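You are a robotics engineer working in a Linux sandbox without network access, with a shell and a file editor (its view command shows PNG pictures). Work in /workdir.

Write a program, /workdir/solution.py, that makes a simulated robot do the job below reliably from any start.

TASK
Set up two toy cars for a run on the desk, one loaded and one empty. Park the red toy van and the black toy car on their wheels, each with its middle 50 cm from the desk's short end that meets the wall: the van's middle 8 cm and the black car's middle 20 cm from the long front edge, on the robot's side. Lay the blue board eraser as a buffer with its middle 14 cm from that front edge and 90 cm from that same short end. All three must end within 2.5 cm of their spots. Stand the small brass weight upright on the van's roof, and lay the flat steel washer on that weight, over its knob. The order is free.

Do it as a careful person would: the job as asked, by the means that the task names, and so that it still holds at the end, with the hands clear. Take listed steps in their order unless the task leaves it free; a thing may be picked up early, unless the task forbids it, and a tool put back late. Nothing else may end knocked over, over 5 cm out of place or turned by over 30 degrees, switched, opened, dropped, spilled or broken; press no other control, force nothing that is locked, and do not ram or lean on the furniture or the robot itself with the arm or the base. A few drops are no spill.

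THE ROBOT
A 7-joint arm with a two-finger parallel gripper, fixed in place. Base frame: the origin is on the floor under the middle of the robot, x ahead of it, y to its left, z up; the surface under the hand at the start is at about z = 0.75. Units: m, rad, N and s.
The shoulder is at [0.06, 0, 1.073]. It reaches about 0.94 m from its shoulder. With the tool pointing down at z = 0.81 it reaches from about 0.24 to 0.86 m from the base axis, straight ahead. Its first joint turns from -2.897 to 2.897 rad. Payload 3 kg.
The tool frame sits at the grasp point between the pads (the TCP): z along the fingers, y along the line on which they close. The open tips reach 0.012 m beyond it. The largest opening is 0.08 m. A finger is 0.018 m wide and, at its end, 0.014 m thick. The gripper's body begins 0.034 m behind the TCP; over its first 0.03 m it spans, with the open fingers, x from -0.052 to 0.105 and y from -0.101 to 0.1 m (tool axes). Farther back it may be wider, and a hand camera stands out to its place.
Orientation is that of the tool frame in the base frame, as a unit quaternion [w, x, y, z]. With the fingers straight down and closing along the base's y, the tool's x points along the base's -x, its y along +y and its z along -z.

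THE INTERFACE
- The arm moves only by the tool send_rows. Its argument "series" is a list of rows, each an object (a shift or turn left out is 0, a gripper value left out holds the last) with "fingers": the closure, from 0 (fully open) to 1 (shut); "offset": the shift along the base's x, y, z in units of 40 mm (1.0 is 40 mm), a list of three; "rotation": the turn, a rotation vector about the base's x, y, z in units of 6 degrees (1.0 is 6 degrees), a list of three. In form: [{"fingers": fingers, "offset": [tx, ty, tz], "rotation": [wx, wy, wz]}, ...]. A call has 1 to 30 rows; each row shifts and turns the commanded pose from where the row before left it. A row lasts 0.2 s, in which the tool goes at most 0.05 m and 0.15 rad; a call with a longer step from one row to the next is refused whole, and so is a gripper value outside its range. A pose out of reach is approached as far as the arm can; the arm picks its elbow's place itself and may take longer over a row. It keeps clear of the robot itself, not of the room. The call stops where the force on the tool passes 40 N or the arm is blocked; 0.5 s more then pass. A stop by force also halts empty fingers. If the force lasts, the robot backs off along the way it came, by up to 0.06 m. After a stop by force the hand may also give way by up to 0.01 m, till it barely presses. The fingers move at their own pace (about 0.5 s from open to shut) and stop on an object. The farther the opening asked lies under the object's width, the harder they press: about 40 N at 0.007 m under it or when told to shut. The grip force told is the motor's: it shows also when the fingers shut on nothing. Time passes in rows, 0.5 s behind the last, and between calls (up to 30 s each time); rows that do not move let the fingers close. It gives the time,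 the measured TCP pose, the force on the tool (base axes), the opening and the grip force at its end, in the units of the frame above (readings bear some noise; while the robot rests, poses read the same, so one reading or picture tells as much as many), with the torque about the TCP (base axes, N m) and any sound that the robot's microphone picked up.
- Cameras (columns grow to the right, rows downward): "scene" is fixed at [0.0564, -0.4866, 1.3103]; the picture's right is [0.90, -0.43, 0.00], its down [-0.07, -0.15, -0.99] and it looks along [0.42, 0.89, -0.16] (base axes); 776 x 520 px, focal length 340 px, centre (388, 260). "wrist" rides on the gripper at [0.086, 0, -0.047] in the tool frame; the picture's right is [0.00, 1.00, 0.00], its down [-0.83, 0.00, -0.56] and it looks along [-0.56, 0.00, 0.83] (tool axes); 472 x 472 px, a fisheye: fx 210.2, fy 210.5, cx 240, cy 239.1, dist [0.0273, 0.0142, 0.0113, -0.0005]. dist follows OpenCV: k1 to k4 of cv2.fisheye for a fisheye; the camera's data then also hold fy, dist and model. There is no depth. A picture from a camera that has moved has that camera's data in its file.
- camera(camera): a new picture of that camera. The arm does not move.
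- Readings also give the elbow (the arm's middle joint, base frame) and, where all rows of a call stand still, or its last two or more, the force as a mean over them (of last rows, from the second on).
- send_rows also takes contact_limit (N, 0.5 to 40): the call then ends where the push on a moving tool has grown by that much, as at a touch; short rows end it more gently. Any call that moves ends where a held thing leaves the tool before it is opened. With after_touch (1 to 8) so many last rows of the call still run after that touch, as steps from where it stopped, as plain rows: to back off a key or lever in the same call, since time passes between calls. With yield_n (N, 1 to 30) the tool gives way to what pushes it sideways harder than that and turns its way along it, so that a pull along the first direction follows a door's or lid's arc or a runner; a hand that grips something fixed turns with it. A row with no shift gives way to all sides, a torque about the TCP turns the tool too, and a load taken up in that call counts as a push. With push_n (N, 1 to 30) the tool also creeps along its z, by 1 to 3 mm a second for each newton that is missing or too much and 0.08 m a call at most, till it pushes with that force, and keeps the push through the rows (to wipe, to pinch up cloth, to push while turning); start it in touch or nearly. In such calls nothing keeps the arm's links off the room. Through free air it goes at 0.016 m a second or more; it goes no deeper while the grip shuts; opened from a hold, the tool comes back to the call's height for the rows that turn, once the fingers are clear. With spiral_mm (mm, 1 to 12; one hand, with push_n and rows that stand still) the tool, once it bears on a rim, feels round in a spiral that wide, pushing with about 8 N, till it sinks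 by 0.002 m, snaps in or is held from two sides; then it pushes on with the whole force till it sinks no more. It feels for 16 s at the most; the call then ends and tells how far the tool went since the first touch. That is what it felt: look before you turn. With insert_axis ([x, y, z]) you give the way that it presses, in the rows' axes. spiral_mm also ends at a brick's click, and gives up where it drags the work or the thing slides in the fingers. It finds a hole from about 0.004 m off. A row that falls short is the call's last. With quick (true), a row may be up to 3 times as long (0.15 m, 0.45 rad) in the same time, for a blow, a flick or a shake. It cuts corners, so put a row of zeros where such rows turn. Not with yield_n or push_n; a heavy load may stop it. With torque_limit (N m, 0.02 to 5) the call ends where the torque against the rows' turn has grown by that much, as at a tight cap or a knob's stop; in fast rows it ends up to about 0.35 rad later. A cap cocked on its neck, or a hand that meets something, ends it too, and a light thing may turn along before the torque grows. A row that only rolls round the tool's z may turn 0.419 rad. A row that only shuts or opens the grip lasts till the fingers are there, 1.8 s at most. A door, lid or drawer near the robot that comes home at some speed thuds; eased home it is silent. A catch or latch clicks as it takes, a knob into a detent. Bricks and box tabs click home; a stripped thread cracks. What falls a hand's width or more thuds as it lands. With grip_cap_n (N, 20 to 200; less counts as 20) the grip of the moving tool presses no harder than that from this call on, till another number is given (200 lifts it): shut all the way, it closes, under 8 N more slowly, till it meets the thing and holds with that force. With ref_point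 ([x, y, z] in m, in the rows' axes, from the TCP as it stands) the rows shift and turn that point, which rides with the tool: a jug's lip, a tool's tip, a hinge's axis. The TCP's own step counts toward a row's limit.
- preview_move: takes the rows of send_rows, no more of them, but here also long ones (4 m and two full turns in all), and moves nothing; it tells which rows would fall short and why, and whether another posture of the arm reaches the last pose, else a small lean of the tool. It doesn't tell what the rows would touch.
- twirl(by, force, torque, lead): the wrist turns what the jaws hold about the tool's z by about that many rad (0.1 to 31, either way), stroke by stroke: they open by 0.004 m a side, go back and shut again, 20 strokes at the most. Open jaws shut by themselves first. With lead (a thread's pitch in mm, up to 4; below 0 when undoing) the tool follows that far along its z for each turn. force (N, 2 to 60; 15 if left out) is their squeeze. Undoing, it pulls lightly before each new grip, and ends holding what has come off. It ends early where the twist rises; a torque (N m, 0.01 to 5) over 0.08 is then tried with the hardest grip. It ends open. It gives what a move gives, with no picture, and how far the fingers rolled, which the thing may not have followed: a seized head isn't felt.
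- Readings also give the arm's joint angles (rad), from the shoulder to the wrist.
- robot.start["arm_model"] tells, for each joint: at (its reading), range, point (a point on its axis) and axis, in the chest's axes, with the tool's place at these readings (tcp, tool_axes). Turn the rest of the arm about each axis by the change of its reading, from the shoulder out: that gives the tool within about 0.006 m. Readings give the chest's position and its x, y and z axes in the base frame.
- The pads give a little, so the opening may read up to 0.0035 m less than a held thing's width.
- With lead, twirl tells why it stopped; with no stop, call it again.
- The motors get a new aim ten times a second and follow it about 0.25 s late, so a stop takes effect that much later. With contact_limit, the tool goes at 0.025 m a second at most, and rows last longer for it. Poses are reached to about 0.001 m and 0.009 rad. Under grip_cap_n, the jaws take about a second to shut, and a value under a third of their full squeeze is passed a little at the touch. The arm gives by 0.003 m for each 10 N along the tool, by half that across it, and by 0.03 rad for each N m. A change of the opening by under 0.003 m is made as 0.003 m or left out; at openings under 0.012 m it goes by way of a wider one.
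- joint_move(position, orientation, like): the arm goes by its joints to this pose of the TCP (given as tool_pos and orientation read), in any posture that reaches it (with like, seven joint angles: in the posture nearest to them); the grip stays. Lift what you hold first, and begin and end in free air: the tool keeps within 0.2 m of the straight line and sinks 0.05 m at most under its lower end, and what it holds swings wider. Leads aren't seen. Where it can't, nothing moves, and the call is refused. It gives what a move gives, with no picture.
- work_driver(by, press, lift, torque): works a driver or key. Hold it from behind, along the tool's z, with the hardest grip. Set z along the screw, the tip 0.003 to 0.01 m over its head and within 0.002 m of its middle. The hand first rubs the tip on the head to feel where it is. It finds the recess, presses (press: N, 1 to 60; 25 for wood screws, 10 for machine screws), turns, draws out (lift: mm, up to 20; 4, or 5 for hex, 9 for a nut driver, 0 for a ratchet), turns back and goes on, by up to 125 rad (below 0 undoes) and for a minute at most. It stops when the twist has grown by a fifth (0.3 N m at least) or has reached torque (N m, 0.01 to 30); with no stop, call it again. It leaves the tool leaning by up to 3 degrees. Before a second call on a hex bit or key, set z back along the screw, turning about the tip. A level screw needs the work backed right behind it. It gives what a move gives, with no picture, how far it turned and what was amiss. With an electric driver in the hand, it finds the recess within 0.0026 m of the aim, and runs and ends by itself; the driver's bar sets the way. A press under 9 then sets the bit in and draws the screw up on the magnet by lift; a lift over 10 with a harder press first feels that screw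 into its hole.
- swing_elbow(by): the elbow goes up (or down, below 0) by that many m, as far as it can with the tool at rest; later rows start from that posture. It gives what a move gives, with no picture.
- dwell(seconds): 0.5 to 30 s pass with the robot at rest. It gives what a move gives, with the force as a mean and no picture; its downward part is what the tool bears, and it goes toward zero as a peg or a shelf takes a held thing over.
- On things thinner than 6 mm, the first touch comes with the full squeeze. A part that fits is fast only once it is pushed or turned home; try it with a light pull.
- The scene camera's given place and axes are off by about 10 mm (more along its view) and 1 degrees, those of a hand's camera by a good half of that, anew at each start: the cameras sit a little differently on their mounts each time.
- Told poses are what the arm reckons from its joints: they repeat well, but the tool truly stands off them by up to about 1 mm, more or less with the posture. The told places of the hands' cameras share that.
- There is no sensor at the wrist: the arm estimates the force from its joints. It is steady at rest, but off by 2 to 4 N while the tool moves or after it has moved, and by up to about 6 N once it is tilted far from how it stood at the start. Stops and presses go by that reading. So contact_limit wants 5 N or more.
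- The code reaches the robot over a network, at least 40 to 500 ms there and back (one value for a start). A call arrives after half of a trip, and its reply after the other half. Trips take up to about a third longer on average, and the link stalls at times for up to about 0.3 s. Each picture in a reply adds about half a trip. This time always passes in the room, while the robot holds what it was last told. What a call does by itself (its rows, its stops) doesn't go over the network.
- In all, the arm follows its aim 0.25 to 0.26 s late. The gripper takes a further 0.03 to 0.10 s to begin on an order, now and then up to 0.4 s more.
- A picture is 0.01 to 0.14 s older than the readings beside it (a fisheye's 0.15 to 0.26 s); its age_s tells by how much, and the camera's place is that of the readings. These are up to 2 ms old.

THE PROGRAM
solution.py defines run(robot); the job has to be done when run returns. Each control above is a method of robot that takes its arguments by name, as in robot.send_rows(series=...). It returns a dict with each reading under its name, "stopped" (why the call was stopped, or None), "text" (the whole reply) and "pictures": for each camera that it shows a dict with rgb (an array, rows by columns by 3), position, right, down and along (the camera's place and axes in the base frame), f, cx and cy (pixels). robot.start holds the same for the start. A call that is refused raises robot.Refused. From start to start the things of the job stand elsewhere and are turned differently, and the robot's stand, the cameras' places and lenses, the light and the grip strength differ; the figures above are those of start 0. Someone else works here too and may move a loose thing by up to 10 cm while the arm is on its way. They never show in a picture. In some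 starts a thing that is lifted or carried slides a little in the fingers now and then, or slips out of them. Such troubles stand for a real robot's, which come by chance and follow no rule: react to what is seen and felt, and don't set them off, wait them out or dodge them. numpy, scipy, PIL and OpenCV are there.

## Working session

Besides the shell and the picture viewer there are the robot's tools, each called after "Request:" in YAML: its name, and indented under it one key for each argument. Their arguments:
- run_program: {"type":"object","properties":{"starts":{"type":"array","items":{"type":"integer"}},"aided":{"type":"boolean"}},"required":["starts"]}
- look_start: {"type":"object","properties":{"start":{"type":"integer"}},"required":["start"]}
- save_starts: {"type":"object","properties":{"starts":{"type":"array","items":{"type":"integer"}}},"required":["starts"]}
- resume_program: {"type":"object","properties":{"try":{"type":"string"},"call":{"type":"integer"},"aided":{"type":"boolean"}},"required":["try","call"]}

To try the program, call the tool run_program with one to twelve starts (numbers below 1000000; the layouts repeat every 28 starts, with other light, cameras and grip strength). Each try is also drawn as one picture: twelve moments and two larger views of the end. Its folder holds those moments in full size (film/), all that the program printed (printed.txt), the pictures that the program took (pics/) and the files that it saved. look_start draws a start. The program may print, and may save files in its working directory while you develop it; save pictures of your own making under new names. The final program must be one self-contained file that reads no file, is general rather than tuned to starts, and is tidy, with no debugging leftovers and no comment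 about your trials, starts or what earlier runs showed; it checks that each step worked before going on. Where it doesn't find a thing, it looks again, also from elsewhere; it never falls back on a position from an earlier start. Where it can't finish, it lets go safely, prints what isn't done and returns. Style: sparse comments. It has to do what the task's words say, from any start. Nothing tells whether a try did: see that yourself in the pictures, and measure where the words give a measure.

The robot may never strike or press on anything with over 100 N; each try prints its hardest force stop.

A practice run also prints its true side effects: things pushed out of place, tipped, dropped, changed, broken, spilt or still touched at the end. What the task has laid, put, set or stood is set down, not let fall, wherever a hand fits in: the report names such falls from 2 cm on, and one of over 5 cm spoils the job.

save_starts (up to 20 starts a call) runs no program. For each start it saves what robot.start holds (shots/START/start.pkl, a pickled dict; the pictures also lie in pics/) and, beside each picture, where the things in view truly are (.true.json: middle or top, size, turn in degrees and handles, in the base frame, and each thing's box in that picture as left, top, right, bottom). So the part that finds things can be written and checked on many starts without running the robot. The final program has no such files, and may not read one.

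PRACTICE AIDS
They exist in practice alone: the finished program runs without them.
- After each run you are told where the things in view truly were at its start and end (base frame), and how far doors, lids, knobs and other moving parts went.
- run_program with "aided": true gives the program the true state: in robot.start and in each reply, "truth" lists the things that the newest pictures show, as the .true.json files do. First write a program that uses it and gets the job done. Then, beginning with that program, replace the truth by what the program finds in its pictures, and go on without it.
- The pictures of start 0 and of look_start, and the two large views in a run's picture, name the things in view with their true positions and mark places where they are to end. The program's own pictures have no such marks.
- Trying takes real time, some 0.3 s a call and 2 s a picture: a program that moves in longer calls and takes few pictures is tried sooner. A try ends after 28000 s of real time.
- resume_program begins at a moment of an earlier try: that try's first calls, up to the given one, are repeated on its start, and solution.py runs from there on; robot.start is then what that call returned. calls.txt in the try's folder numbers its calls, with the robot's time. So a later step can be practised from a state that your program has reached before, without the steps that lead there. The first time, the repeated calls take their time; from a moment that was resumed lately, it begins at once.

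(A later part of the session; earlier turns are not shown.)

```bash
cd /workdir; cat > /tmp/list2.py <<'E'
import json,pickle,sys,os,numpy as np
for s in sorted(map(int,os.listdir('shots'))):
    d=pickle.load(open(f'shots/{s}/start.pkl','rb'))
    T={}
    for c in('scene','wrist'):
        for t in json.load(open(f'shots/{s}/pics/000_{c}.true.json'))['things']:
            T.setdefault(t['name'],t)
    D=T['oak desk'];a=np.radians(D['yaw']);v=np.array([np.cos(a),np.sin(a)]);u=np.array([np.sin(a),-np.cos(a)])
    c=np.array(D['centre'][:2])-v*D['size'][0]/2-u*D['size'][1]/2
    out=f"{s:2d} yaw{D['yaw']:.0f} c({c[0]:.3f},{c[1]:.3f}) z{D['foot_top_z'][1]} "
    for n,k in(('red toy van','V'),('black toy car','B'),('board eraser','E'),('twenty gram weight','W'),('washer','w')):
        if n in T:
            t=T[n];p=np.array(t['centre'][:2]);q=p-c
            out+=f"{k}({q@u:.3f},{q@v:.3f}"+(f",{t['yaw']:.0f}" if k in 'VBE' else '')+(f",T{t['tilt']}" if t['tilt'] else '')+(f",r{np.hypot(*p):.2f}" if k=='B' else '')+") "
    print(out, 'cam',np.round(d['pictures']['scene']['position'],2))
    if s in(2,7):
      for n,t in T.items():
        if 'size' in t:
            q=np.array(t['centre'][:2])-c; print('      ',n,round(q@u,3),round(q@v,3))
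E
python3 /tmp/list2.py
```

```text
 0 yaw45 c(-0.128,0.692) z0.75 V(0.932,0.186,45) B(0.955,0.403,-17,r0.89) E(0.866,0.079,45) W(0.958,0.036) w(1.113,0.084)  cam [ 0.06 -0.49  1.31]
 1 yaw45 c(-0.128,0.763) z0.75 V(0.910,0.061,45) B(0.965,0.385,-17,r0.90) E(0.660,0.072,45) W(0.776,0.231) w(0.965,0.036)  cam [0.4  0.64 1.3 ]
 2 yaw45 c(-0.163,0.728) z0.75 V(0.937,0.174,45) B(0.984,0.404,-17,r0.88) E(0.746,0.112,45) W(1.028,0.139) w(0.795,0.168)  cam [ 0.22 -0.49  1.31]
       red toy van 0.937 0.174
       oak desk 0.915 0.378
       black toy car 0.984 0.404
       board eraser 0.746 0.112
       twenty gram weight 1.028 0.139
       washer 0.795 0.168
       desk microphone 0.675 0.318
       blue toy car 0.817 0.33
       white bottle cap 0.73 0.425
       portable drive 0.918 0.312
 3 yaw45 c(-0.163,0.657) z0.75 V(0.913,0.103,45) B(0.965,0.385,-17,r0.83) E(0.827,0.127,45) W(0.860,0.050) w(1.083,0.084)  cam [0.22 0.64 1.3 ]
 4 yaw45 c(-0.163,0.728) z0.75 V(0.916,0.203,45) B(0.965,0.385,-17,r0.85) E(0.769,0.197,45) W(0.705,0.101) w(1.049,0.040)  cam [ 0.05 -0.64  1.46]
 5 yaw45 c(-0.163,0.728) z0.75 V(0.927,0.212,45) B(0.965,0.385,-17,r0.85) E(0.602,0.170,45) W(0.722,0.248) w(1.084,0.061)  cam [ 0.22 -0.64  1.46]
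 6 yaw45 c(-0.163,0.728) z0.75 V(0.943,0.182,45) B(0.965,0.385,-17,r0.85) E(0.610,0.107,45) W(0.791,0.116) w(0.928,0.021,T17)  cam [ 0.06 -0.64  1.31]
 7 yaw45 c(-0.198,0.693) z0.75 V(0.948,0.096,45) B(0.965,0.385,-17,r0.81) E(0.742,0.065,45) W(0.737,0.166) w(1.011,0.069)  cam [0.4  0.5  1.46]
       red toy van 0.948 0.096
       oak desk 0.915 0.378
       black toy car 0.965 0.385
       board eraser 0.742 0.065
       twenty gram weight 0.737 0.166
       washer 1.011 0.069
       desk microphone 0.675 0.318
       pen 0.448 0.473
       mobile phone 0.43 0.477
 8 yaw45 c(-0.198,0.763) z0.75 V(0.916,0.089,45) B(0.965,0.385,-17,r0.84) E(0.583,0.130,45) W(1.037,0.099) w(1.068,0.097)  cam [ 0.05 -0.49  1.46]
 9 yaw45 c(-0.128,0.763) z0.75 V(0.912,0.073,45) B(0.965,0.385,-17,r0.90) E(0.724,0.141,45) W(0.664,0.095) w(0.810,0.073)  cam [ 0.4  -0.49  1.3 ]
10 yaw45 c(-0.163,0.799) z0.75 V(0.942,0.188,45) B(0.981,0.405,-17,r0.91) E(0.804,0.184,45) W(0.575,0.109) w(0.973,0.032)  cam [ 0.05 -0.64  1.47]
11 yaw45 c(-0.128,0.763) z0.75 V(0.945,0.082,45) B(0.964,0.386,-17,r0.90) E(0.647,0.103,45) W(0.734,0.032) w(1.037,0.045)  cam [0.4  0.64 1.3 ]
12 yaw45 c(-0.128,0.763) z0.75 V(0.928,0.181,45) B(0.965,0.385,-17,r0.90) E(0.728,0.096,45) W(0.760,0.283) w(0.936,0.056)  cam [0.4  0.64 1.3 ]
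13 yaw45 c(-0.198,0.693) z0.75 V(0.934,0.187,45) B(0.965,0.385,-17,r0.81) E(0.811,0.055,45) W(0.638,0.022,T6) w(1.068,0.111)  cam [0.22 0.5  1.3 ]
14 yaw45 c(-0.163,0.728) z0.75 V(0.919,0.206,45) B(0.965,0.385,-17,r0.85) E(0.606,0.171,45) W(0.654,0.144) w(1.223,0.031)  cam [ 0.05 -0.64  1.47]
15 yaw45 c(-0.163,0.657) z0.75 V(0.950,0.194,45) B(0.965,0.385,-17,r0.83) E(0.587,0.148,45) W(0.908,0.055) w(1.101,0.077)  cam [0.39 0.63 1.29]
16 yaw45 c(-0.128,0.763) z0.75 V(0.911,0.142,45) B(0.965,0.385,-17,r0.90) E(0.760,0.191,45) W(0.823,0.117) w(0.791,0.116)  cam [0.4  0.64 1.3 ]
17 yaw45 c(-0.198,0.763) z0.75 V(0.921,0.197,45) B(0.964,0.386,-17,r0.84) E(0.723,0.052,45) W(0.787,0.129) w(1.071,0.055)  cam [ 0.22 -0.49  1.46]
18 yaw45 c(-0.234,0.728) z0.75 V(0.948,0.053,45) B(0.965,0.385,-17,r0.79) E(0.824,0.175,45) W(0.612,0.138) w(0.795,0.056)  cam [0.05 0.5  1.46]
19 yaw45 c(-0.198,0.763) z0.75 V(0.933,0.202,45) B(0.965,0.385,-17,r0.84) E(0.662,0.155,45) W(0.593,0.032) w(1.103,0.093)  cam [0.05 0.5  1.46]
20 yaw45 c(-0.163,0.799) z0.75 V(0.927,0.096,45) B(0.965,0.385,-17,r0.88) E(0.617,0.149,45) W(0.690,0.072) w(1.037,0.132)  cam [ 0.4  -0.49  1.31]
21 yaw45 c(-0.163,0.728) z0.75 V(0.923,0.061,45) B(0.965,0.385,-17,r0.85) E(0.745,0.162,45) W(0.962,0.062) w(0.822,0.103)  cam [ 0.05 -0.64  1.31]
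22 yaw45 c(-0.163,0.728) z0.75 V(0.925,0.055,45) B(0.965,0.385,-17,r0.85) E(0.680,0.160,45) W(0.774,0.187) w(0.820,0.119)  cam [ 0.05 -0.64  1.47]
23 yaw45 c(-0.163,0.728) z0.75 V(0.917,0.130,45) B(0.965,0.385,-17,r0.85) E(0.723,0.141,45) W(0.824,0.207) w(0.974,0.026,T6)  cam [0.22 0.49 1.3 ]
24 yaw45 c(-0.163,0.728) z0.75 V(0.932,0.128,45) B(0.965,0.385,-17,r0.85) E(0.657,0.075,45) W(0.752,0.187) w(0.964,0.044)  cam [0.22 0.64 1.46]
25 yaw45 c(-0.234,0.728) z0.75 V(0.948,0.076,45) B(0.965,0.385,-17,r0.79) E(0.837,0.083,45) W(0.614,0.080) w(1.095,0.090)  cam [ 0.39 -0.49  1.46]
26 yaw45 c(-0.234,0.728) z0.75 V(0.945,0.166,45) B(0.965,0.385,-17,r0.79) E(0.800,0.155,45) W(0.627,0.191) w(1.050,0.101)  cam [0.22 0.65 1.3 ]
27 yaw45 c(-0.198,0.692) z0.75 V(0.943,0.087,45) B(0.964,0.386,-17,r0.81) E(0.616,0.188,45) W(0.762,0.177) w(0.817,0.200)  cam [0.22 0.64 1.3 ]
```

```bash
cd /workdir; cat > solution.py <<'E'
import pickle, time
import numpy as np
from scipy.spatial.transform import Rotation as Rot

def quat(q): return Rot.from_quat([q[1],q[2],q[3],q[0]]).as_matrix()
DOWN=np.diag([-1.,1,-1])
def ori(yaw,tilt=0,roll=0):
    return Rot.from_euler('ZYX',[yaw,tilt,roll],degrees=True).as_matrix()@DOWN

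def run(robot):
    st={'r':robot.start}
    log=[]
    def move(p,R,f=None,**kw):
        r=st['r']; p0=np.array(r['tool_pos']);R0=quat(r['orientation'])
        d=np.array(p)-p0; w=Rot.from_matrix(R@R0.T).as_rotvec()
        n=int(max(1,np.ceil(np.linalg.norm(d)/0.04),np.ceil(np.linalg.norm(w)/0.13)))
        rows=[{'offset':list(d/n/0.04),'rotation':list(np.degrees(w)/n/6)} for _ in range(n)]
        if f is not None:
            for x in rows: x['fingers']=f
        t=time.time()
        r=robot.send_rows(series=rows,**kw); st['r']=r
        print('move',np.round(p,4),'err',np.round(np.array(r['tool_pos'])-p,4),np.round(Rot.from_matrix(quat(r['orientation'])@R.T).as_rotvec(),4),r['stopped'],list(r['pictures']),round(time.time()-t,2),r['time_s'],r['joint angles'],r['wrist_force'])
        return r
    def shot(tag,cam='wrist'):
        r=robot.camera(camera=cam)
        log.append((tag,{k:v for k,v in r.items()}))
        return r
    T={t['name']:t for t in robot.start['truth']} if isinstance(robot.start['truth'],list) else robot.start['truth']
    print(T.keys())
    r=move([0.5,0.2,1.0],ori(45)); print(r['text']); print(r.keys())
    r=shot('a'); print(r['text']); print(r.keys())
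    for nm in ('red toy van','twenty gram weight','washer'):
        c=np.array(T[nm]['centre'])
        move([c[0],c[1],0.87],ori(45)); shot(nm+'hi')
        move([c[0]+0.02,c[1]+0.02,0.805],ori(45)); shot(nm+'lo')
        if nm!='washer':
            move([c[0],c[1],0.81],ori(-45)); shot(nm+'lo2')
        move([c[0],c[1],0.87],ori(45))
    c=np.array(T['black toy car']['centre'])
    move([c[0]-0.08,c[1]-0.03,0.86],ori(20)); shot('black')
    move([0.45,-0.15,1.0],ori(0)); shot('hand0','scene')
    move([0.35,-0.2,1.15],ori(60)); shot('hand1','scene')
    move([0.35,-0.2,1.15],ori(150),f=0.7); shot('hand2','scene');shot('f')
    move([0.35,-0.2,1.15],ori(60),f=1.0); shot('f1')
    rows=[{'offset':[12,13,-9.8]}]
    print(robot.preview_move(series=rows)['text'])
    pickle.dump(log,open('log.pkl','wb'))
E
```

```text
(no output)
```

Request:
run_program:
  starts: [0]
  aided: true

```text
start 0: the program ran to its end; ended at 39 s after 33 calls; force stops 0; side effects: none; picture: runs/003_start0/film.png
truly, at the start (base frame, m): red toy van middle [0.663, 0.165, 0.764], turned 45.0 degrees; oak desk middle [0.787, 0.313, 0.375], turned 45.0 degrees; black toy car middle [0.833, 0.302, 0.762], turned -17.0 degrees; board eraser middle [0.54, 0.136, 0.764], turned 45.0 degrees; twenty gram weight middle [0.575, 0.04, 0.758], turned 24.0 degrees; washer middle [0.719, -0.035, 0.751], turned -76.0 degrees; microphone mute key middle [0.575, 0.44, 0.925], slid to -0.0 (shut 0.0, open 0.002); microphone head middle [0.575, 0.44, 0.87], turned to -0.0 degrees (shut 0.0, open 35.0); portable drive middle [0.742, 0.265, 0.761], turned 124.0 degrees; blue toy car middle [0.685, 0.349, 0.762], turned -56.0 degrees; desk microphone middle [0.575, 0.44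, 0.8], turned 45.0 degrees
truly, at the end (base frame, m): red toy van middle [0.663, 0.165, 0.764], turned 45.0 degrees; oak desk middle [0.787, 0.313, 0.375], turned 45.0 degrees; black toy car middle [0.833, 0.302, 0.762], turned -17.0 degrees; board eraser middle [0.54, 0.136, 0.764], turned 45.0 degrees; twenty gram weight middle [0.575, 0.04, 0.758], turned 24.0 degrees; washer middle [0.719, -0.035, 0.751], turned -76.0 degrees
truly, parts that move: microphone mute key slides from 0 (shut) to 2 (open) mm: -0 at the start, -0 to -0 on the way, -0 at the end; microphone head turns from 0 (shut) to 35 (open) degrees: -0 at the start, -0 to -0 on the way, -0 at the end; top right desk drawer slides from 0 (shut) to 400 (open) mm: 0 at the start, 0 to 0 on the way, 0 at the end; blue car front right wheel turns from 0 (shut) to 360 (open) degrees: 2.1 at the start, 2.1 to 2.1 on the way, 2.1 at the end; black car rear right wheel turns from 0 (shut) to 360 (open) degrees: 0 at the start, 0 to 0 on the way, 0 at the end; black car front right wheel turns from 0 (shut) to 360 (open) degrees: 0 at the start, 0 to 0 on the way, 0 at the end; red van rear left wheel turns from 0 (shut) to 360 (open) degrees: 0 at the start, 0 to 0 on the way, 0 at the end; red van front left wheel turns from 0 (shut) to 360 (open) degrees: 0 at the start, 0 to 0 on the way, 0 at the end
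[0.5, -1.3, -0.1]
move [0.663 0.165 0.81 ] err [0.0003 0.0003 0.0004] [0.0026 0.0011 0.0014] None [] 2.33 8.1 [0.574, 0.642, -0.314, 1.909, 0.321, 0.639, 0.843] [0.6, -0.3, -0.2]
move [0.663 0.165 0.87 ] err [-0.0001  0.     -0.0001] [-0.0011 -0.0026  0.0005] None [] 2.37 11.3 [0.302, 0.492, -0.035, 1.932, 0.021, 0.712, -0.532] [1.4, -0.4, -1.6]
move [0.575 0.04  0.87 ] err [-0.0002  0.     -0.0001] [ 0.0018  0.0008 -0.0014] None [] 1.17 12.8 [0.155, 0.244, -0.075, 2.342, 0.038, 0.557, -0.735] [0.5, 0.9, 0.1]
move [0.595 0.06  0.805] err [ 0.     -0.0001  0.0005] [ 0.0003  0.0045 -0.0014] None [] 0.79 13.9 [0.168, 0.445, -0.052, 2.248, 0.052, 0.454, -0.709] [0.0, -1.4, 0.3]
move [0.575 0.04  0.81 ] err [ 0.001   0.0007 -0.0006] [-0.0059  0.0068  0.0032] None [] 2.5 17.3 [0.496, 0.429, -0.377, 2.311, 0.342, 0.457, 0.621] [0.7, 0.3, -1.2]
move [0.575 0.04  0.87 ] err [-0.0002 -0.0012  0.0003] [-0.0008  0.0018 -0.0014] None [] 2.37 20.5 [0.227, 0.244, -0.147, 2.342, 0.066, 0.559, -0.754] [0.1, 0.3, 0.0]
move [ 0.719 -0.035  0.87 ] err [ 0.0003  0.0004 -0.0002] [ 0.0003  0.0045 -0.0014] None [] 1.36 22.1 [0.103, 0.593, -0.173, 1.77, 0.136, 0.794, -0.92] [0.2, -0.1, -1.2]
move [ 0.739 -0.015  0.805] err [-0.0007 -0.0007  0.0008] [ 0.0004 -0.0063  0.005 ] None [] 0.82 23.1 [0.101, 0.756, -0.14, 1.677, 0.15, 0.714, -0.904] [1.0, -0.1, -0.5]
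move [ 0.719 -0.035  0.87 ] err [-0.0001 -0.0003 -0.0009] [ 0.0074  0.0031 -0.004 ] None [] 0.97 24.3 [0.086, 0.592, -0.155, 1.773, 0.133, 0.789, -0.92] [0.0, 0.1, -0.3]
move [0.753 0.272 0.86 ] err [0.0001 0.0008 0.0009] [-0.0105  0.0022  0.0006] None [] 1.68 26.5 [0.501, 0.873, -0.173, 1.3, 0.148, 0.986, -0.044] [0.8, -0.2, -1.6]
move [ 0.45 -0.15  1.  ] err [ 0.0005 -0.0006 -0.0015] [ 0.006 -0.006  0.004] None [] 2.6 29.9 [0.162, -0.335, -0.534, 2.585, -0.215, 0.857, -0.209] [0.6, 0.9, -0.4]
move [ 0.35 -0.2   1.15] err [ 0.0005 -0.0001  0.0004] [ 0.0017  0.001  -0.0044] None [] 1.88 32.4 [0.223, -0.845, -0.621, 2.454, -0.454, 1.443, -1.201] [-0.3, 0.1, -1.5]
move [ 0.35 -0.2   1.15] err [0.0002 0.     0.0002] [ 0.0014 -0.0024  0.0016] None [] 2.76 35.7 [0.588, -1.103, -0.801, 2.423, -0.696, 1.637, -2.525] [0.1, -1.2, -0.2]
move [ 0.35 -0.2   1.15] err [ 0.0006 -0.0004  0.0004] [-0.0017 -0.001  -0.0044] None [] 2.62 39.1 [0.209, -0.838, -0.613, 2.456, -0.447, 1.436, -1.208] [0.7, -0.2, -1.0]
would fall short: row 1 (row 1: the arm is stretched; short by 0.041 m and 0.0 rad; no clear posture reaches the last pose from here)
```

```bash
cd /workdir; ls runs/003_start0 runs/003_start0/pics | head -60; head -c 2500 runs/003_start0/printed.txt; python3 - <<'E'
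import pickle,cv2,numpy as np
L=pickle.load(open('runs/003_start0/log.pkl','rb'))
ims=[]
for tag,r in L:
    if 'wrist' in r['pictures']:
        im=r['pictures']['wrist']['rgb'][:,:,::-1].copy(); cv2.putText(im,tag,(5,20),0,0.6,(0,255,0),1); ims.append(im)
cv2.imwrite('tmp/w.png',np.vstack([np.hstack(ims[i*4:i*4+4]) for i in range(3)]))
sc=[r['pictures']['scene']['rgb'][:,:,::-1] for t,r in L if 'scene' in r['pictures']]
cv2.imwrite('tmp/s.png',np.hstack([s[100:,150:] for s in sc]))
E
```

```text
runs/003_start0:
calls.txt
film
film.png
log.pkl
pics
printed.txt
solution.py

runs/003_start0/pics:
000_scene.json
000_scene.png
000_wrist.json
000_wrist.png
002_wrist.json
002_wrist.png
004_wrist.json
004_wrist.png
006_wrist.json
006_wrist.png
009_wrist.json
009_wrist.png
012_wrist.json
012_wrist.png
015_wrist.json
015_wrist.png
017_wrist.json
017_wrist.png
021_wrist.json
021_wrist.png
023_wrist.json
023_wrist.png
027_wrist.json
027_wrist.png
029_scene.json
029_scene.png
031_scene.json
031_scene.png
033_scene.json
033_scene.png
034_wrist.json
034_wrist.png
036_wrist.json
036_wrist.png
dict_keys(['red toy van', 'oak desk', 'black toy car', 'board eraser', 'twenty gram weight', 'washer', 'microphone mute key', 'microphone head', 'portable drive', 'blue toy car', 'desk microphone'])
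move [0.5 0.2 1. ] err [-0.0003 -0.0001  0.0002] [-0.0034  0.0029  0.0068] None [] 1.52 1.9 [0.38, -0.098, 0.047, 2.381, 0.003, 0.864, -0.368] [0.3, 0.4, -1.2]
time_s: 1.9
tool_pos: [0.4997, 0.1999, 1.0002]
orientation: [-0.002, -0.386, 0.923, -0.001]
wrist_force: [0.3, 0.4, -1.2]
ft_torque: [0.12, -0.1, 0.02]
gripper_width: 0.08
finger_force: 0.1
joint angles: [0.38, -0.098, 0.047, 2.381, 0.003, 0.864, -0.368]
elbow: [0.106, 0.0221, 1.3961]
joints allow a turn about the tool's z of: [2.443, -3.316]
chest position: [0.0001, -0.0, 1.0728]
chest axes: [[1.0, 0.0, 0.0], [0.0, 1.0, 0.0], [0.0, 0.0, 1.0]]
dict_keys(['stopped', 'text', 'time_s', 'tool_pos', 'orientation', 'wrist_force', 'ft_torque', 'gripper_width', 'finger_force', 'joint angles', 'elbow', "joints allow a turn about the tool's z of", 'chest position', 'chest axes', 'truth', 'pictures'])
taken
dict_keys(['stopped', 'text', 'taken', 'truth', 'pictures'])
move [0.663 0.165 0.87 ] err [ 0.0004 -0.0006  0.    ] [ 0.0026 -0.0011 -0.0032] None [] 1.4 3.8 [0.272, 0.494, -0.007, 1.932, 0.007, 0.714, -0.522] [0.1, -0.2, -0.5]
move [0.683 0.185 0.805] err [0.0001 0.0003 0.0003] [ 0.0015 -0.0037 -0.0032] None [] 0.79 4.8 [0.29, 0.679, -0.002, 1.81, 0.0, 0.648, -0.492] [0.5, -1.3, -0.1]
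move [0.663 0.165 0.81 ] err [0.0003 0.0003 0.0004] [0.0026 0.0011 0.0014] None [] 2.33 8.1 [0.574, 0.642, -0.314, 1.909, 0.321, 0.639, 0.843] [0.6, -0.3, -0.2]
move [0.663 0.165 0.87 ] err [-0.0001  0.     -0.0001] [-0.0011 -0.0026  0.0005] None [] 2.37 11.3 [0.302, 0.492, -0.035, 1.932, 0.021, 0.712, -0.532] [1.4, -0.4, -1.6]
move [0.575 0.04  0.87 ] err [-0.0002  0.     -0.0001] [ 0.0018  0.0008 -0.0014] None [] 1.17 12.8 [0.155, 0.244, -0.075, 2.342, 0.038, 0.557, -0.735] [0.5, 0.9, 0.1]
move [0.595 0.06  0.805] err [ 0.     -0.0001  0.0005] [ 0.0003  0.0045 -0.0014] None [] 0.79 13.9 [0.168, 0.445, -0.052, 2.248, 0.052, 0.454, -0.709] [0.0, -1.4, 0.3]
move [0.575 0.04  0.81 ] err [ 0.001   0.0007 -0.0006] [-0.0059  0.0068  0.0032] None [] 2.5 17.3 [0.496, 0.429, -0.377, 2.311, 0.342, 0.457, 0.621] [0.7, 0.3, -1.2]
move [0.575 0.04  0.87 ] err [-0.0002 -0.0012  0.0003] [-0.0008  0.0018 -0.0014] None [] 2.37 20.5 [0.227, 0.244, -0.147, 2.342, 0.066, 0.559, -0.754] [0.1, 0.3, 0.0]
move [ 0.719 -0.035  0.87 ] err [ 0.0003  0.0004
```

View /workdir/tmp/w.png

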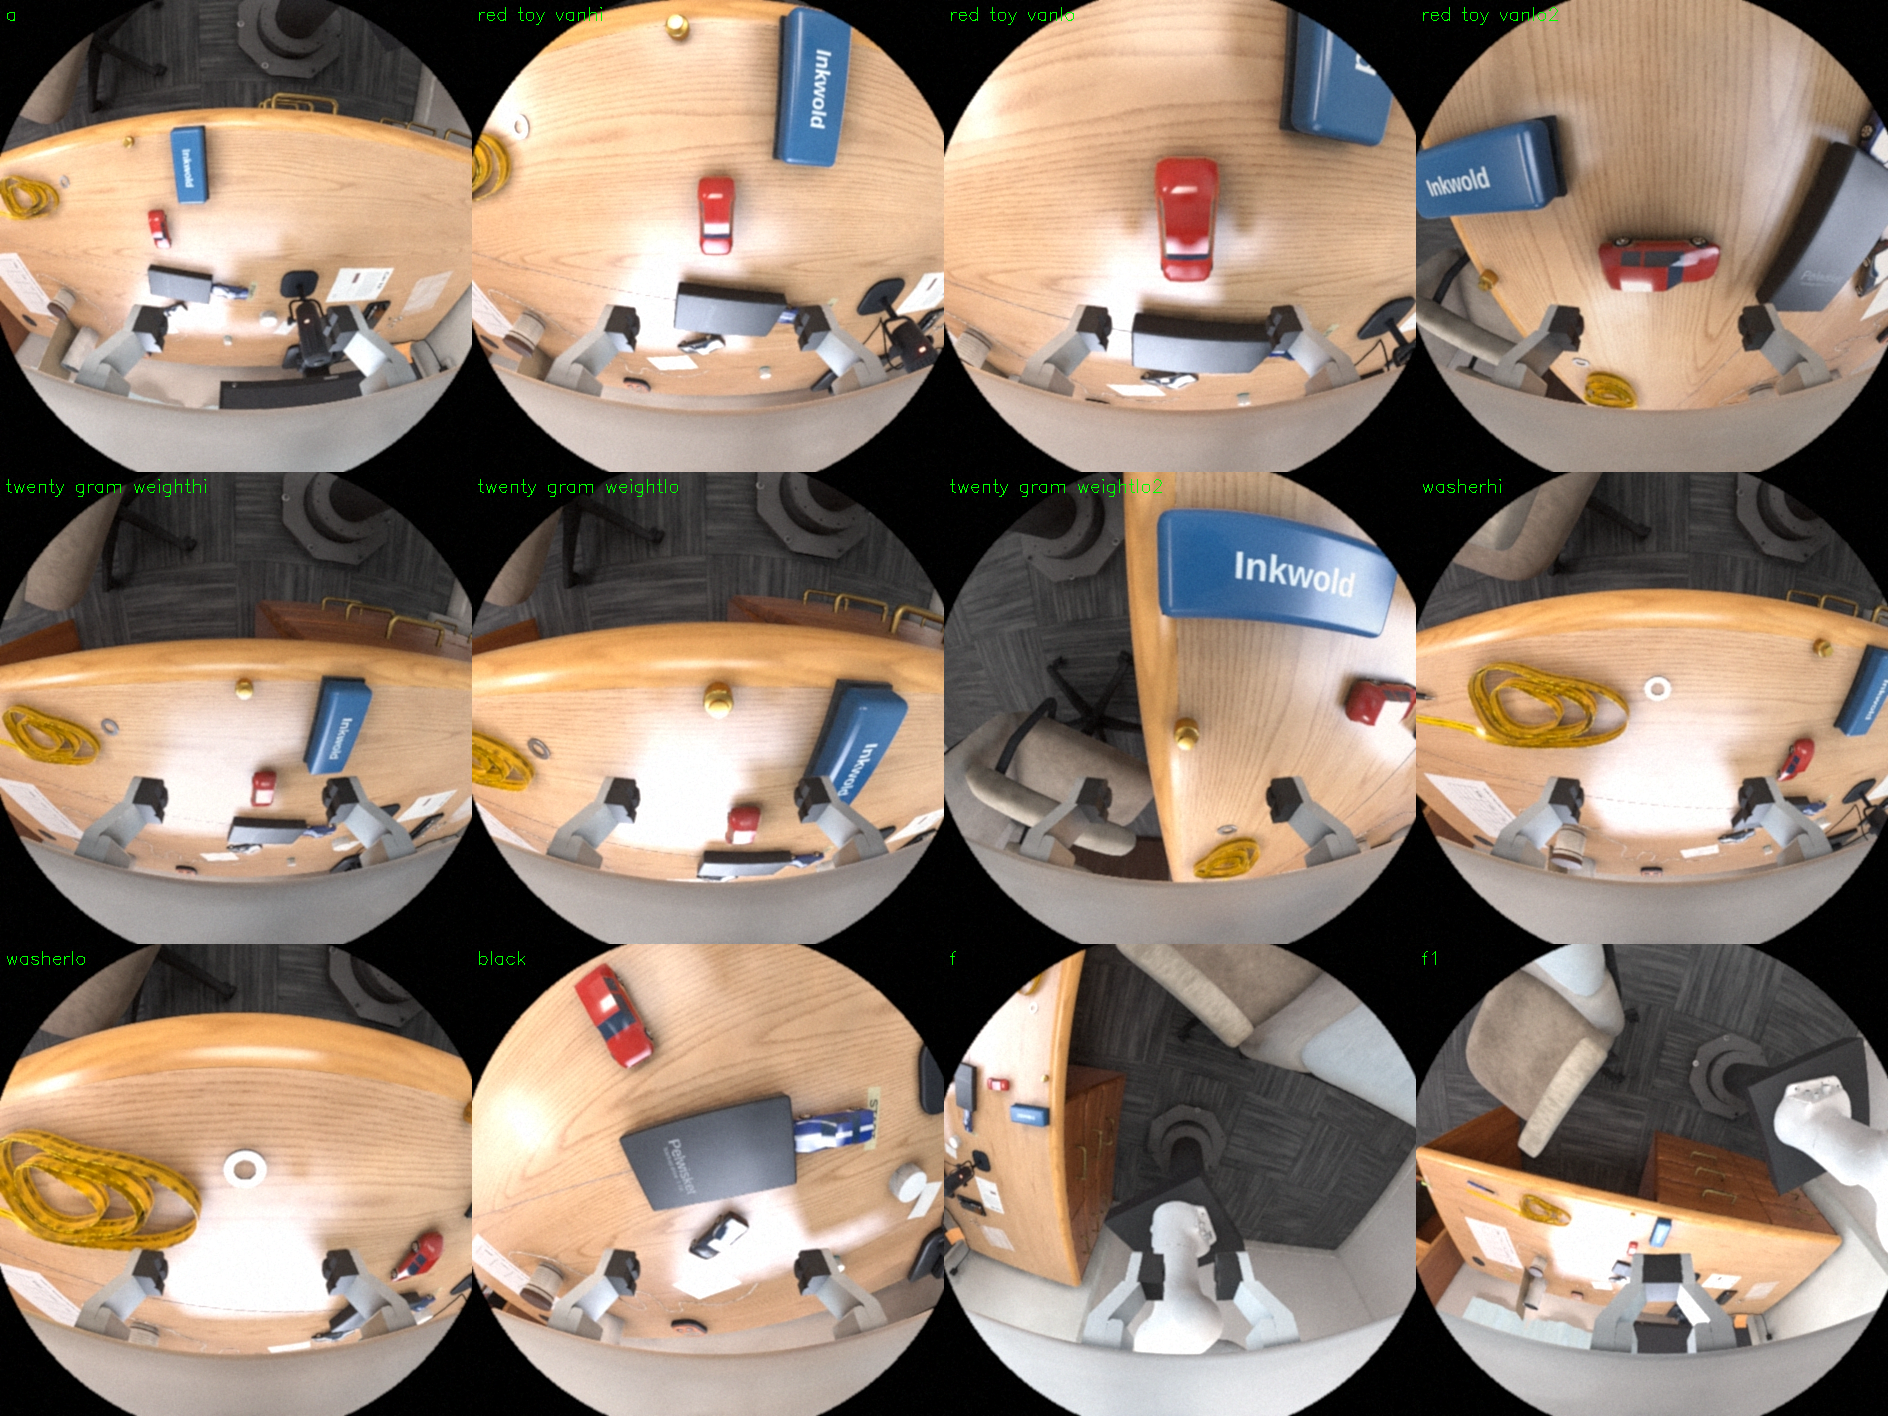

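View /workdir/tmp/s.png

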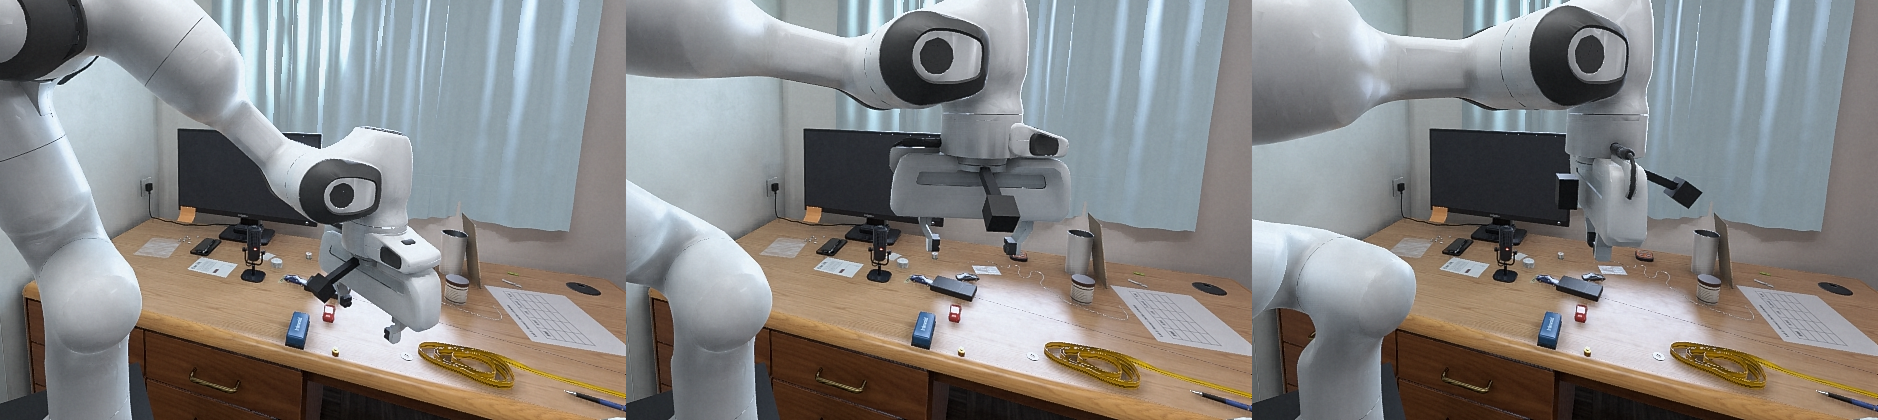

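```bash
cd /workdir; python3 - <<'E'
import pickle,cv2,numpy as np
L=pickle.load(open('runs/003_start0/log.pkl','rb'))
D={t:r['pictures']['wrist']['rgb'][:,:,::-1] for t,r in L if 'wrist' in r['pictures']}
def cr(t,x,y,h): return cv2.resize(D[t][y-h:y+h,x-h:x+h],(400,400),interpolation=cv2.INTER_CUBIC)
a=[cr('red toy vanlo',243,220,75),cr('red toy vanlo2',243,262,75),cr('twenty gram weightlo',246,228,30),cr('twenty gram weightlo2',243,262,30)]
b=[cr('washerlo',245,225,35),cr('black',246,292,45),cr('f',240,340,90),cr('f1',246,340,70)]
cv2.imwrite('tmp/w.png',np.vstack([np.hstack(a),np.hstack(b)]))
E
```

```text
(no output)
```

View /workdir/tmp/w.png

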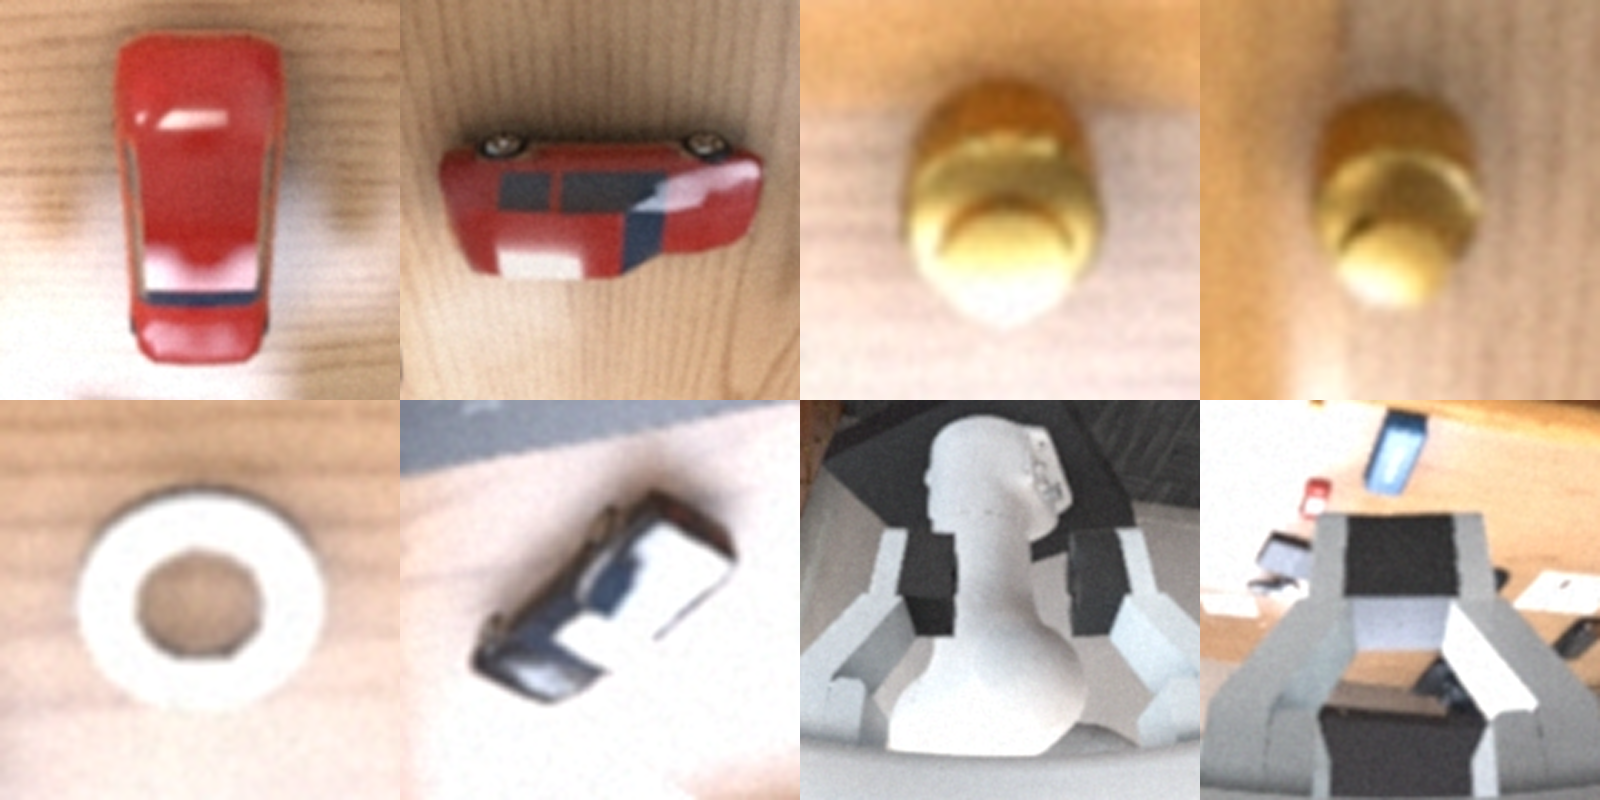

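```bash
cd /workdir; python3 -c "import torch" ; python3 -c "import sklearn"; python3 -c "import numba"; which gcc g++; python3 -V; cat > solution.py <<'E'
import pickle, time
import numpy as np
from scipy.spatial.transform import Rotation as Rot

def quat(q): return Rot.from_quat([q[1],q[2],q[3],q[0]]).as_matrix()
DOWN=np.diag([-1.,1,-1])
def ori(yaw,tilt=0,roll=0):
    return Rot.from_euler('ZYX',[yaw,tilt,roll],degrees=True).as_matrix()@DOWN

def run(robot):
    st={'r':robot.start}
    def show(tag,r):
        st['r']=r
        print(tag,r['tool_pos'],r['orientation'],r['stopped'],r['time_s'],'F',r['wrist_force'],'w',r['gripper_width'],r['finger_force'],'q',r['joint angles'])
    def move(p,R,f=None,**kw):
        r=st['r']; p0=np.array(r['tool_pos']);R0=quat(r['orientation'])
        d=np.array(p)-p0; w=Rot.from_matrix(R@R0.T).as_rotvec()
        n=int(max(1,np.ceil(np.linalg.norm(d)/0.04),np.ceil(np.linalg.norm(w)/0.13)))
        rows=[{'offset':list(d/n/0.04),'rotation':list(np.degrees(w)/n/6)} for _ in range(n)]
        if f is not None:
            for x in rows: x['fingers']=f
        show('move '+str(p),robot.send_rows(series=rows,**kw))
    def step(d,n=1,**kw):
        show('step '+str(d),robot.send_rows(series=[{'offset':list(np.array(d)/0.04)}]*n,**kw))
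    move([0.3,0.4,1.0],ori(45))
    move([0.3,0.4,0.8],ori(45),f=0.6)
    for i in range(3): step([0,0,0])
    for i in range(5): step([0.0003,0,0])
    for i in range(4): step([0,-0.001,0])
    move([0.3,0.4,0.768],ori(45))
    step([0,0,-0.0005],24,contact_limit=5)
    print(st['r']['text'])
    step([0,0,0],3)
    for i in range(5): step([0,0,0.0004])
    for i in range(7): step([0,0,-0.0004])
    move([0.3,0.4,0.8],ori(45))
    move([0.18,0.43,0.8],ori(-20))
    move([0.18,0.43,0.8],ori(-45))
    print(st['r']['text'])
    move([0.3,0.4,0.85],ori(45))
    move([0.6,0.15,0.9],ori(110))
    move([0.6,0.15,0.82],ori(190))
    move([0.6,0.15,0.82],ori(225))
    print(st['r']['text'])
    move([0.6,0.15,0.95],ori(163))
    for tilt in (10,15,20,25,30,35):
      for z in (0.762,0.82,0.87):
        r=st['r']; p0=np.array(r['tool_pos']);R0=quat(r['orientation'])
        d=np.array([0.827,0.375,z])-p0; w=Rot.from_matrix(ori(163,tilt)@R0.T).as_rotvec()
        print(tilt,z,robot.preview_move(series=[{'offset':list(d/0.04),'rotation':list(np.degrees(w)/6)}])['text'])
    print(robot.preview_move(series=[{'offset':list(d/0.04),'rotation':list(np.degrees(w)/6)}]))
E
```

```text
Python 3.13.15Traceback (most recent call last):
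  File "<string>", line 1, in <module>
    import torch
ModuleNotFoundError: No module named 'torch'
Traceback (most recent call last):
  File "<string>", line 1, in <module>
    import sklearn
ModuleNotFoundError: No module named 'sklearn'
Traceback (most recent call last):
  File "<string>", line 1, in <module>
    import numba
ModuleNotFoundError: No module named 'numba'
which: no gcc in (/usr/local/sbin:/usr/local/bin:/usr/sbin:/usr/bin:/sbin:/bin)
which: no g++ in (/usr/local/sbin:/usr/local/bin:/usr/sbin:/usr/bin:/sbin:/bin)
```

Request:
run_program:
  starts: [0]

```text
start 0: the program ran to its end; ended at 48 s after 56 calls; force stops 0; side effects: none; picture: runs/004_start0/film.png
truly, at the start (base frame, m): red toy van middle [0.663, 0.165, 0.764], turned 45.0 degrees; oak desk middle [0.787, 0.313, 0.375], turned 45.0 degrees; black toy car middle [0.833, 0.302, 0.762], turned -17.0 degrees; board eraser middle [0.54, 0.136, 0.764], turned 45.0 degrees; twenty gram weight middle [0.575, 0.04, 0.758], turned 24.0 degrees; washer middle [0.719, -0.035, 0.751], turned -76.0 degrees; microphone mute key middle [0.575, 0.44, 0.925], slid to -0.0 (shut 0.0, open 0.002); microphone head middle [0.575, 0.44, 0.87], turned to -0.0 degrees (shut 0.0, open 35.0); portable drive middle [0.742, 0.265, 0.761], turned 124.0 degrees; blue toy car middle [0.685, 0.349, 0.762], turned -56.0 degrees; desk microphone middle [0.575, 0.44, 0.8], turned 45.0 degrees
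truly, at the end (base frame, m): red toy van middle [0.663, 0.165, 0.764], turned 45.0 degrees; oak desk middle [0.787, 0.313, 0.375], turned 45.0 degrees; black toy car middle [0.833, 0.302, 0.762], turned -17.0 degrees; board eraser middle [0.54, 0.136, 0.764], turned 45.0 degrees; twenty gram weight middle [0.575, 0.04, 0.758], turned 24.0 degrees; washer middle [0.719, -0.035, 0.751], turned -76.0 degrees; portable drive middle [0.742, 0.265, 0.761], turned 124.0 degrees; blue car front right wheel middle [0.689, 0.324, 0.756], turned to 2.1 degrees (shut 0.0, open 360.0); blue toy car middle [0.685, 0.349, 0.762], turned -56.0 degrees; microphone mute key middle [0.575, 0.44, 0.925], slid to -0.0 (shut 0.0, open 0.002); microphone head middle [0.575, 0.44, 0.87], turned to -0.0 degrees (shut 0.0, open 35.0); black car rear right wheel middle [0.809, 0.299, 0.756], turned to 0.0 degrees (shut 0.0, open 360.0); desk microphone middle [0.575, 0.44, 0.8], turned 45.0 degrees; black car front right wheel middle [0.853, 0.286, 0.756], turned to 0.0 degrees (shut 0.0, open 360.0); white bottle cap middle [0.69, 0.477, 0.76], turned 45.0 degrees; top right desk drawer middle [0.508, 0.373, 0.614], slid to 0.0 (shut 0.0, open 0.4)
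truly, parts that move: microphone mute key slides from 0 (shut) to 2 (open) mm: -0 at the start, -0 to -0 on the way, -0 at the end; microphone head turns from 0 (shut) to 35 (open) degrees: -0 at the start, -0 to -0 on the way, -0 at the end; phone home key slides from 0 (shut) to 2 (open) mm: -0 at the start, -0 to -0 on the way, -0 at the end; top right desk drawer slides from 0 (shut) to 400 (open) mm: 0 at the start, 0 to 0 on the way, 0 at the end; top left desk drawer slides from 0 (shut) to 400 (open) mm: 0 at the start, 0 to 0 on the way, 0 at the end; middle right desk drawer slides from 0 (shut) to 400 (open) mm: 0 at the start, 0 to 0 on the way, 0 at the end; middle left desk drawer slides from 0 (shut) to 400 (open) mm: 0 at the start, 0 to 0 on the way, 0 at the end; blue car front right wheel turns from 0 (shut) to 360 (open) degrees: 2.1 at the start, 2.1 to 2.1 on the way, 2.1 at the end
s: [0.5997, 0.1507, 0.82]
orientation: [0.0, 0.924, 0.382, 0.001]
wrist_force: [0.5, -0.6, -0.6]
ft_torque: [-0.14, -0.05, -0.09]
gripper_width: 0.0321
finger_force: 0.1
joint angles: [0.014, 0.468, 0.244, 2.173, -0.22, 0.522, -3.501]
elbow: [0.2731, 0.0229, 1.319]
joints allow a turn about the tool's z of: [6.283, -0.698]
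chest position: [0.0001, -0.0, 1.0728]
chest axes: [[1.0, 0.0, 0.0], [0.0, 1.0, 0.0], [0.0, 0.0, 1.0]]
move [0.6, 0.15, 0.95] [0.6, 0.1486, 0.9495] [0.0, 0.988, -0.151, -0.002] None 46.5 F [1.0, -0.1, -1.1] w 0.0321 0.1 q [0.117, 0.194, 0.154, 2.157, -0.038, 0.796, -2.543]
10 0.762 would fall short: row 1 (row 1: the arm is stretched; short by 0.036 m and 0.017 rad; no clear posture reaches the last pose from here)
10 0.82 would fall short: row 1 (row 1: the arm is stretched; short by 0.028 m and 0.017 rad; no clear posture reaches the last pose from here)
10 0.87 would fall short: row 1 (row 1: the arm is stretched; short by 0.025 m and 0.017 rad; no clear posture reaches the last pose from here; it does with the tool turned by [0.244, -0.454, 0.07] rad about the base axes)
15 0.762 would fall short: row 1 (row 1: the arm is stretched; short by 0.025 m and 0.017 rad; no clear posture reaches the last pose from here)
15 0.82 would fall short: row 1 (row 1: the arm is stretched; short by 0.015 m and 0.017 rad; no clear posture reaches the last pose from here)
15 0.87 would fall short: row 1 (row 1: the arm is stretched; short by 0.011 m and 0.0 rad; no clear posture reaches the last pose from here; it does with the tool turned by [0.244, -0.454, 0.105] rad about the base axes)
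20 0.762 would fall short: row 1 (row 1: the arm is stretched; short by 0.014 m and 0.017 rad; no clear posture reaches the last pose from here)
20 0.82 would fall short: row 1 (row 1: the arm is stretched; short by 0.004 m and 0.0 rad; no clear posture reaches the last pose from here; it does with the tool turned by [0.227, -0.454, 0.122] rad about the base axes)
20 0.87 every row is in reach
25 0.762 would fall short: row 1 (row 1: the arm is stretched; short by 0.004 m and 0.0 rad; no clear posture reaches the last pose from here)
25 0.82 every row is in reach
25 0.87 every row is in reach
30 0.762 every row is in reach
30 0.82 every row is in reach
30 0.87 every row is in reach
35 0.762 every row is in reach
35 0.82 every row is in reach
35 0.87 every row is in reach
{'stopped': None, 'text': 'every row is in reach', 'every row is in reach': '', 'pictures': {}}
```

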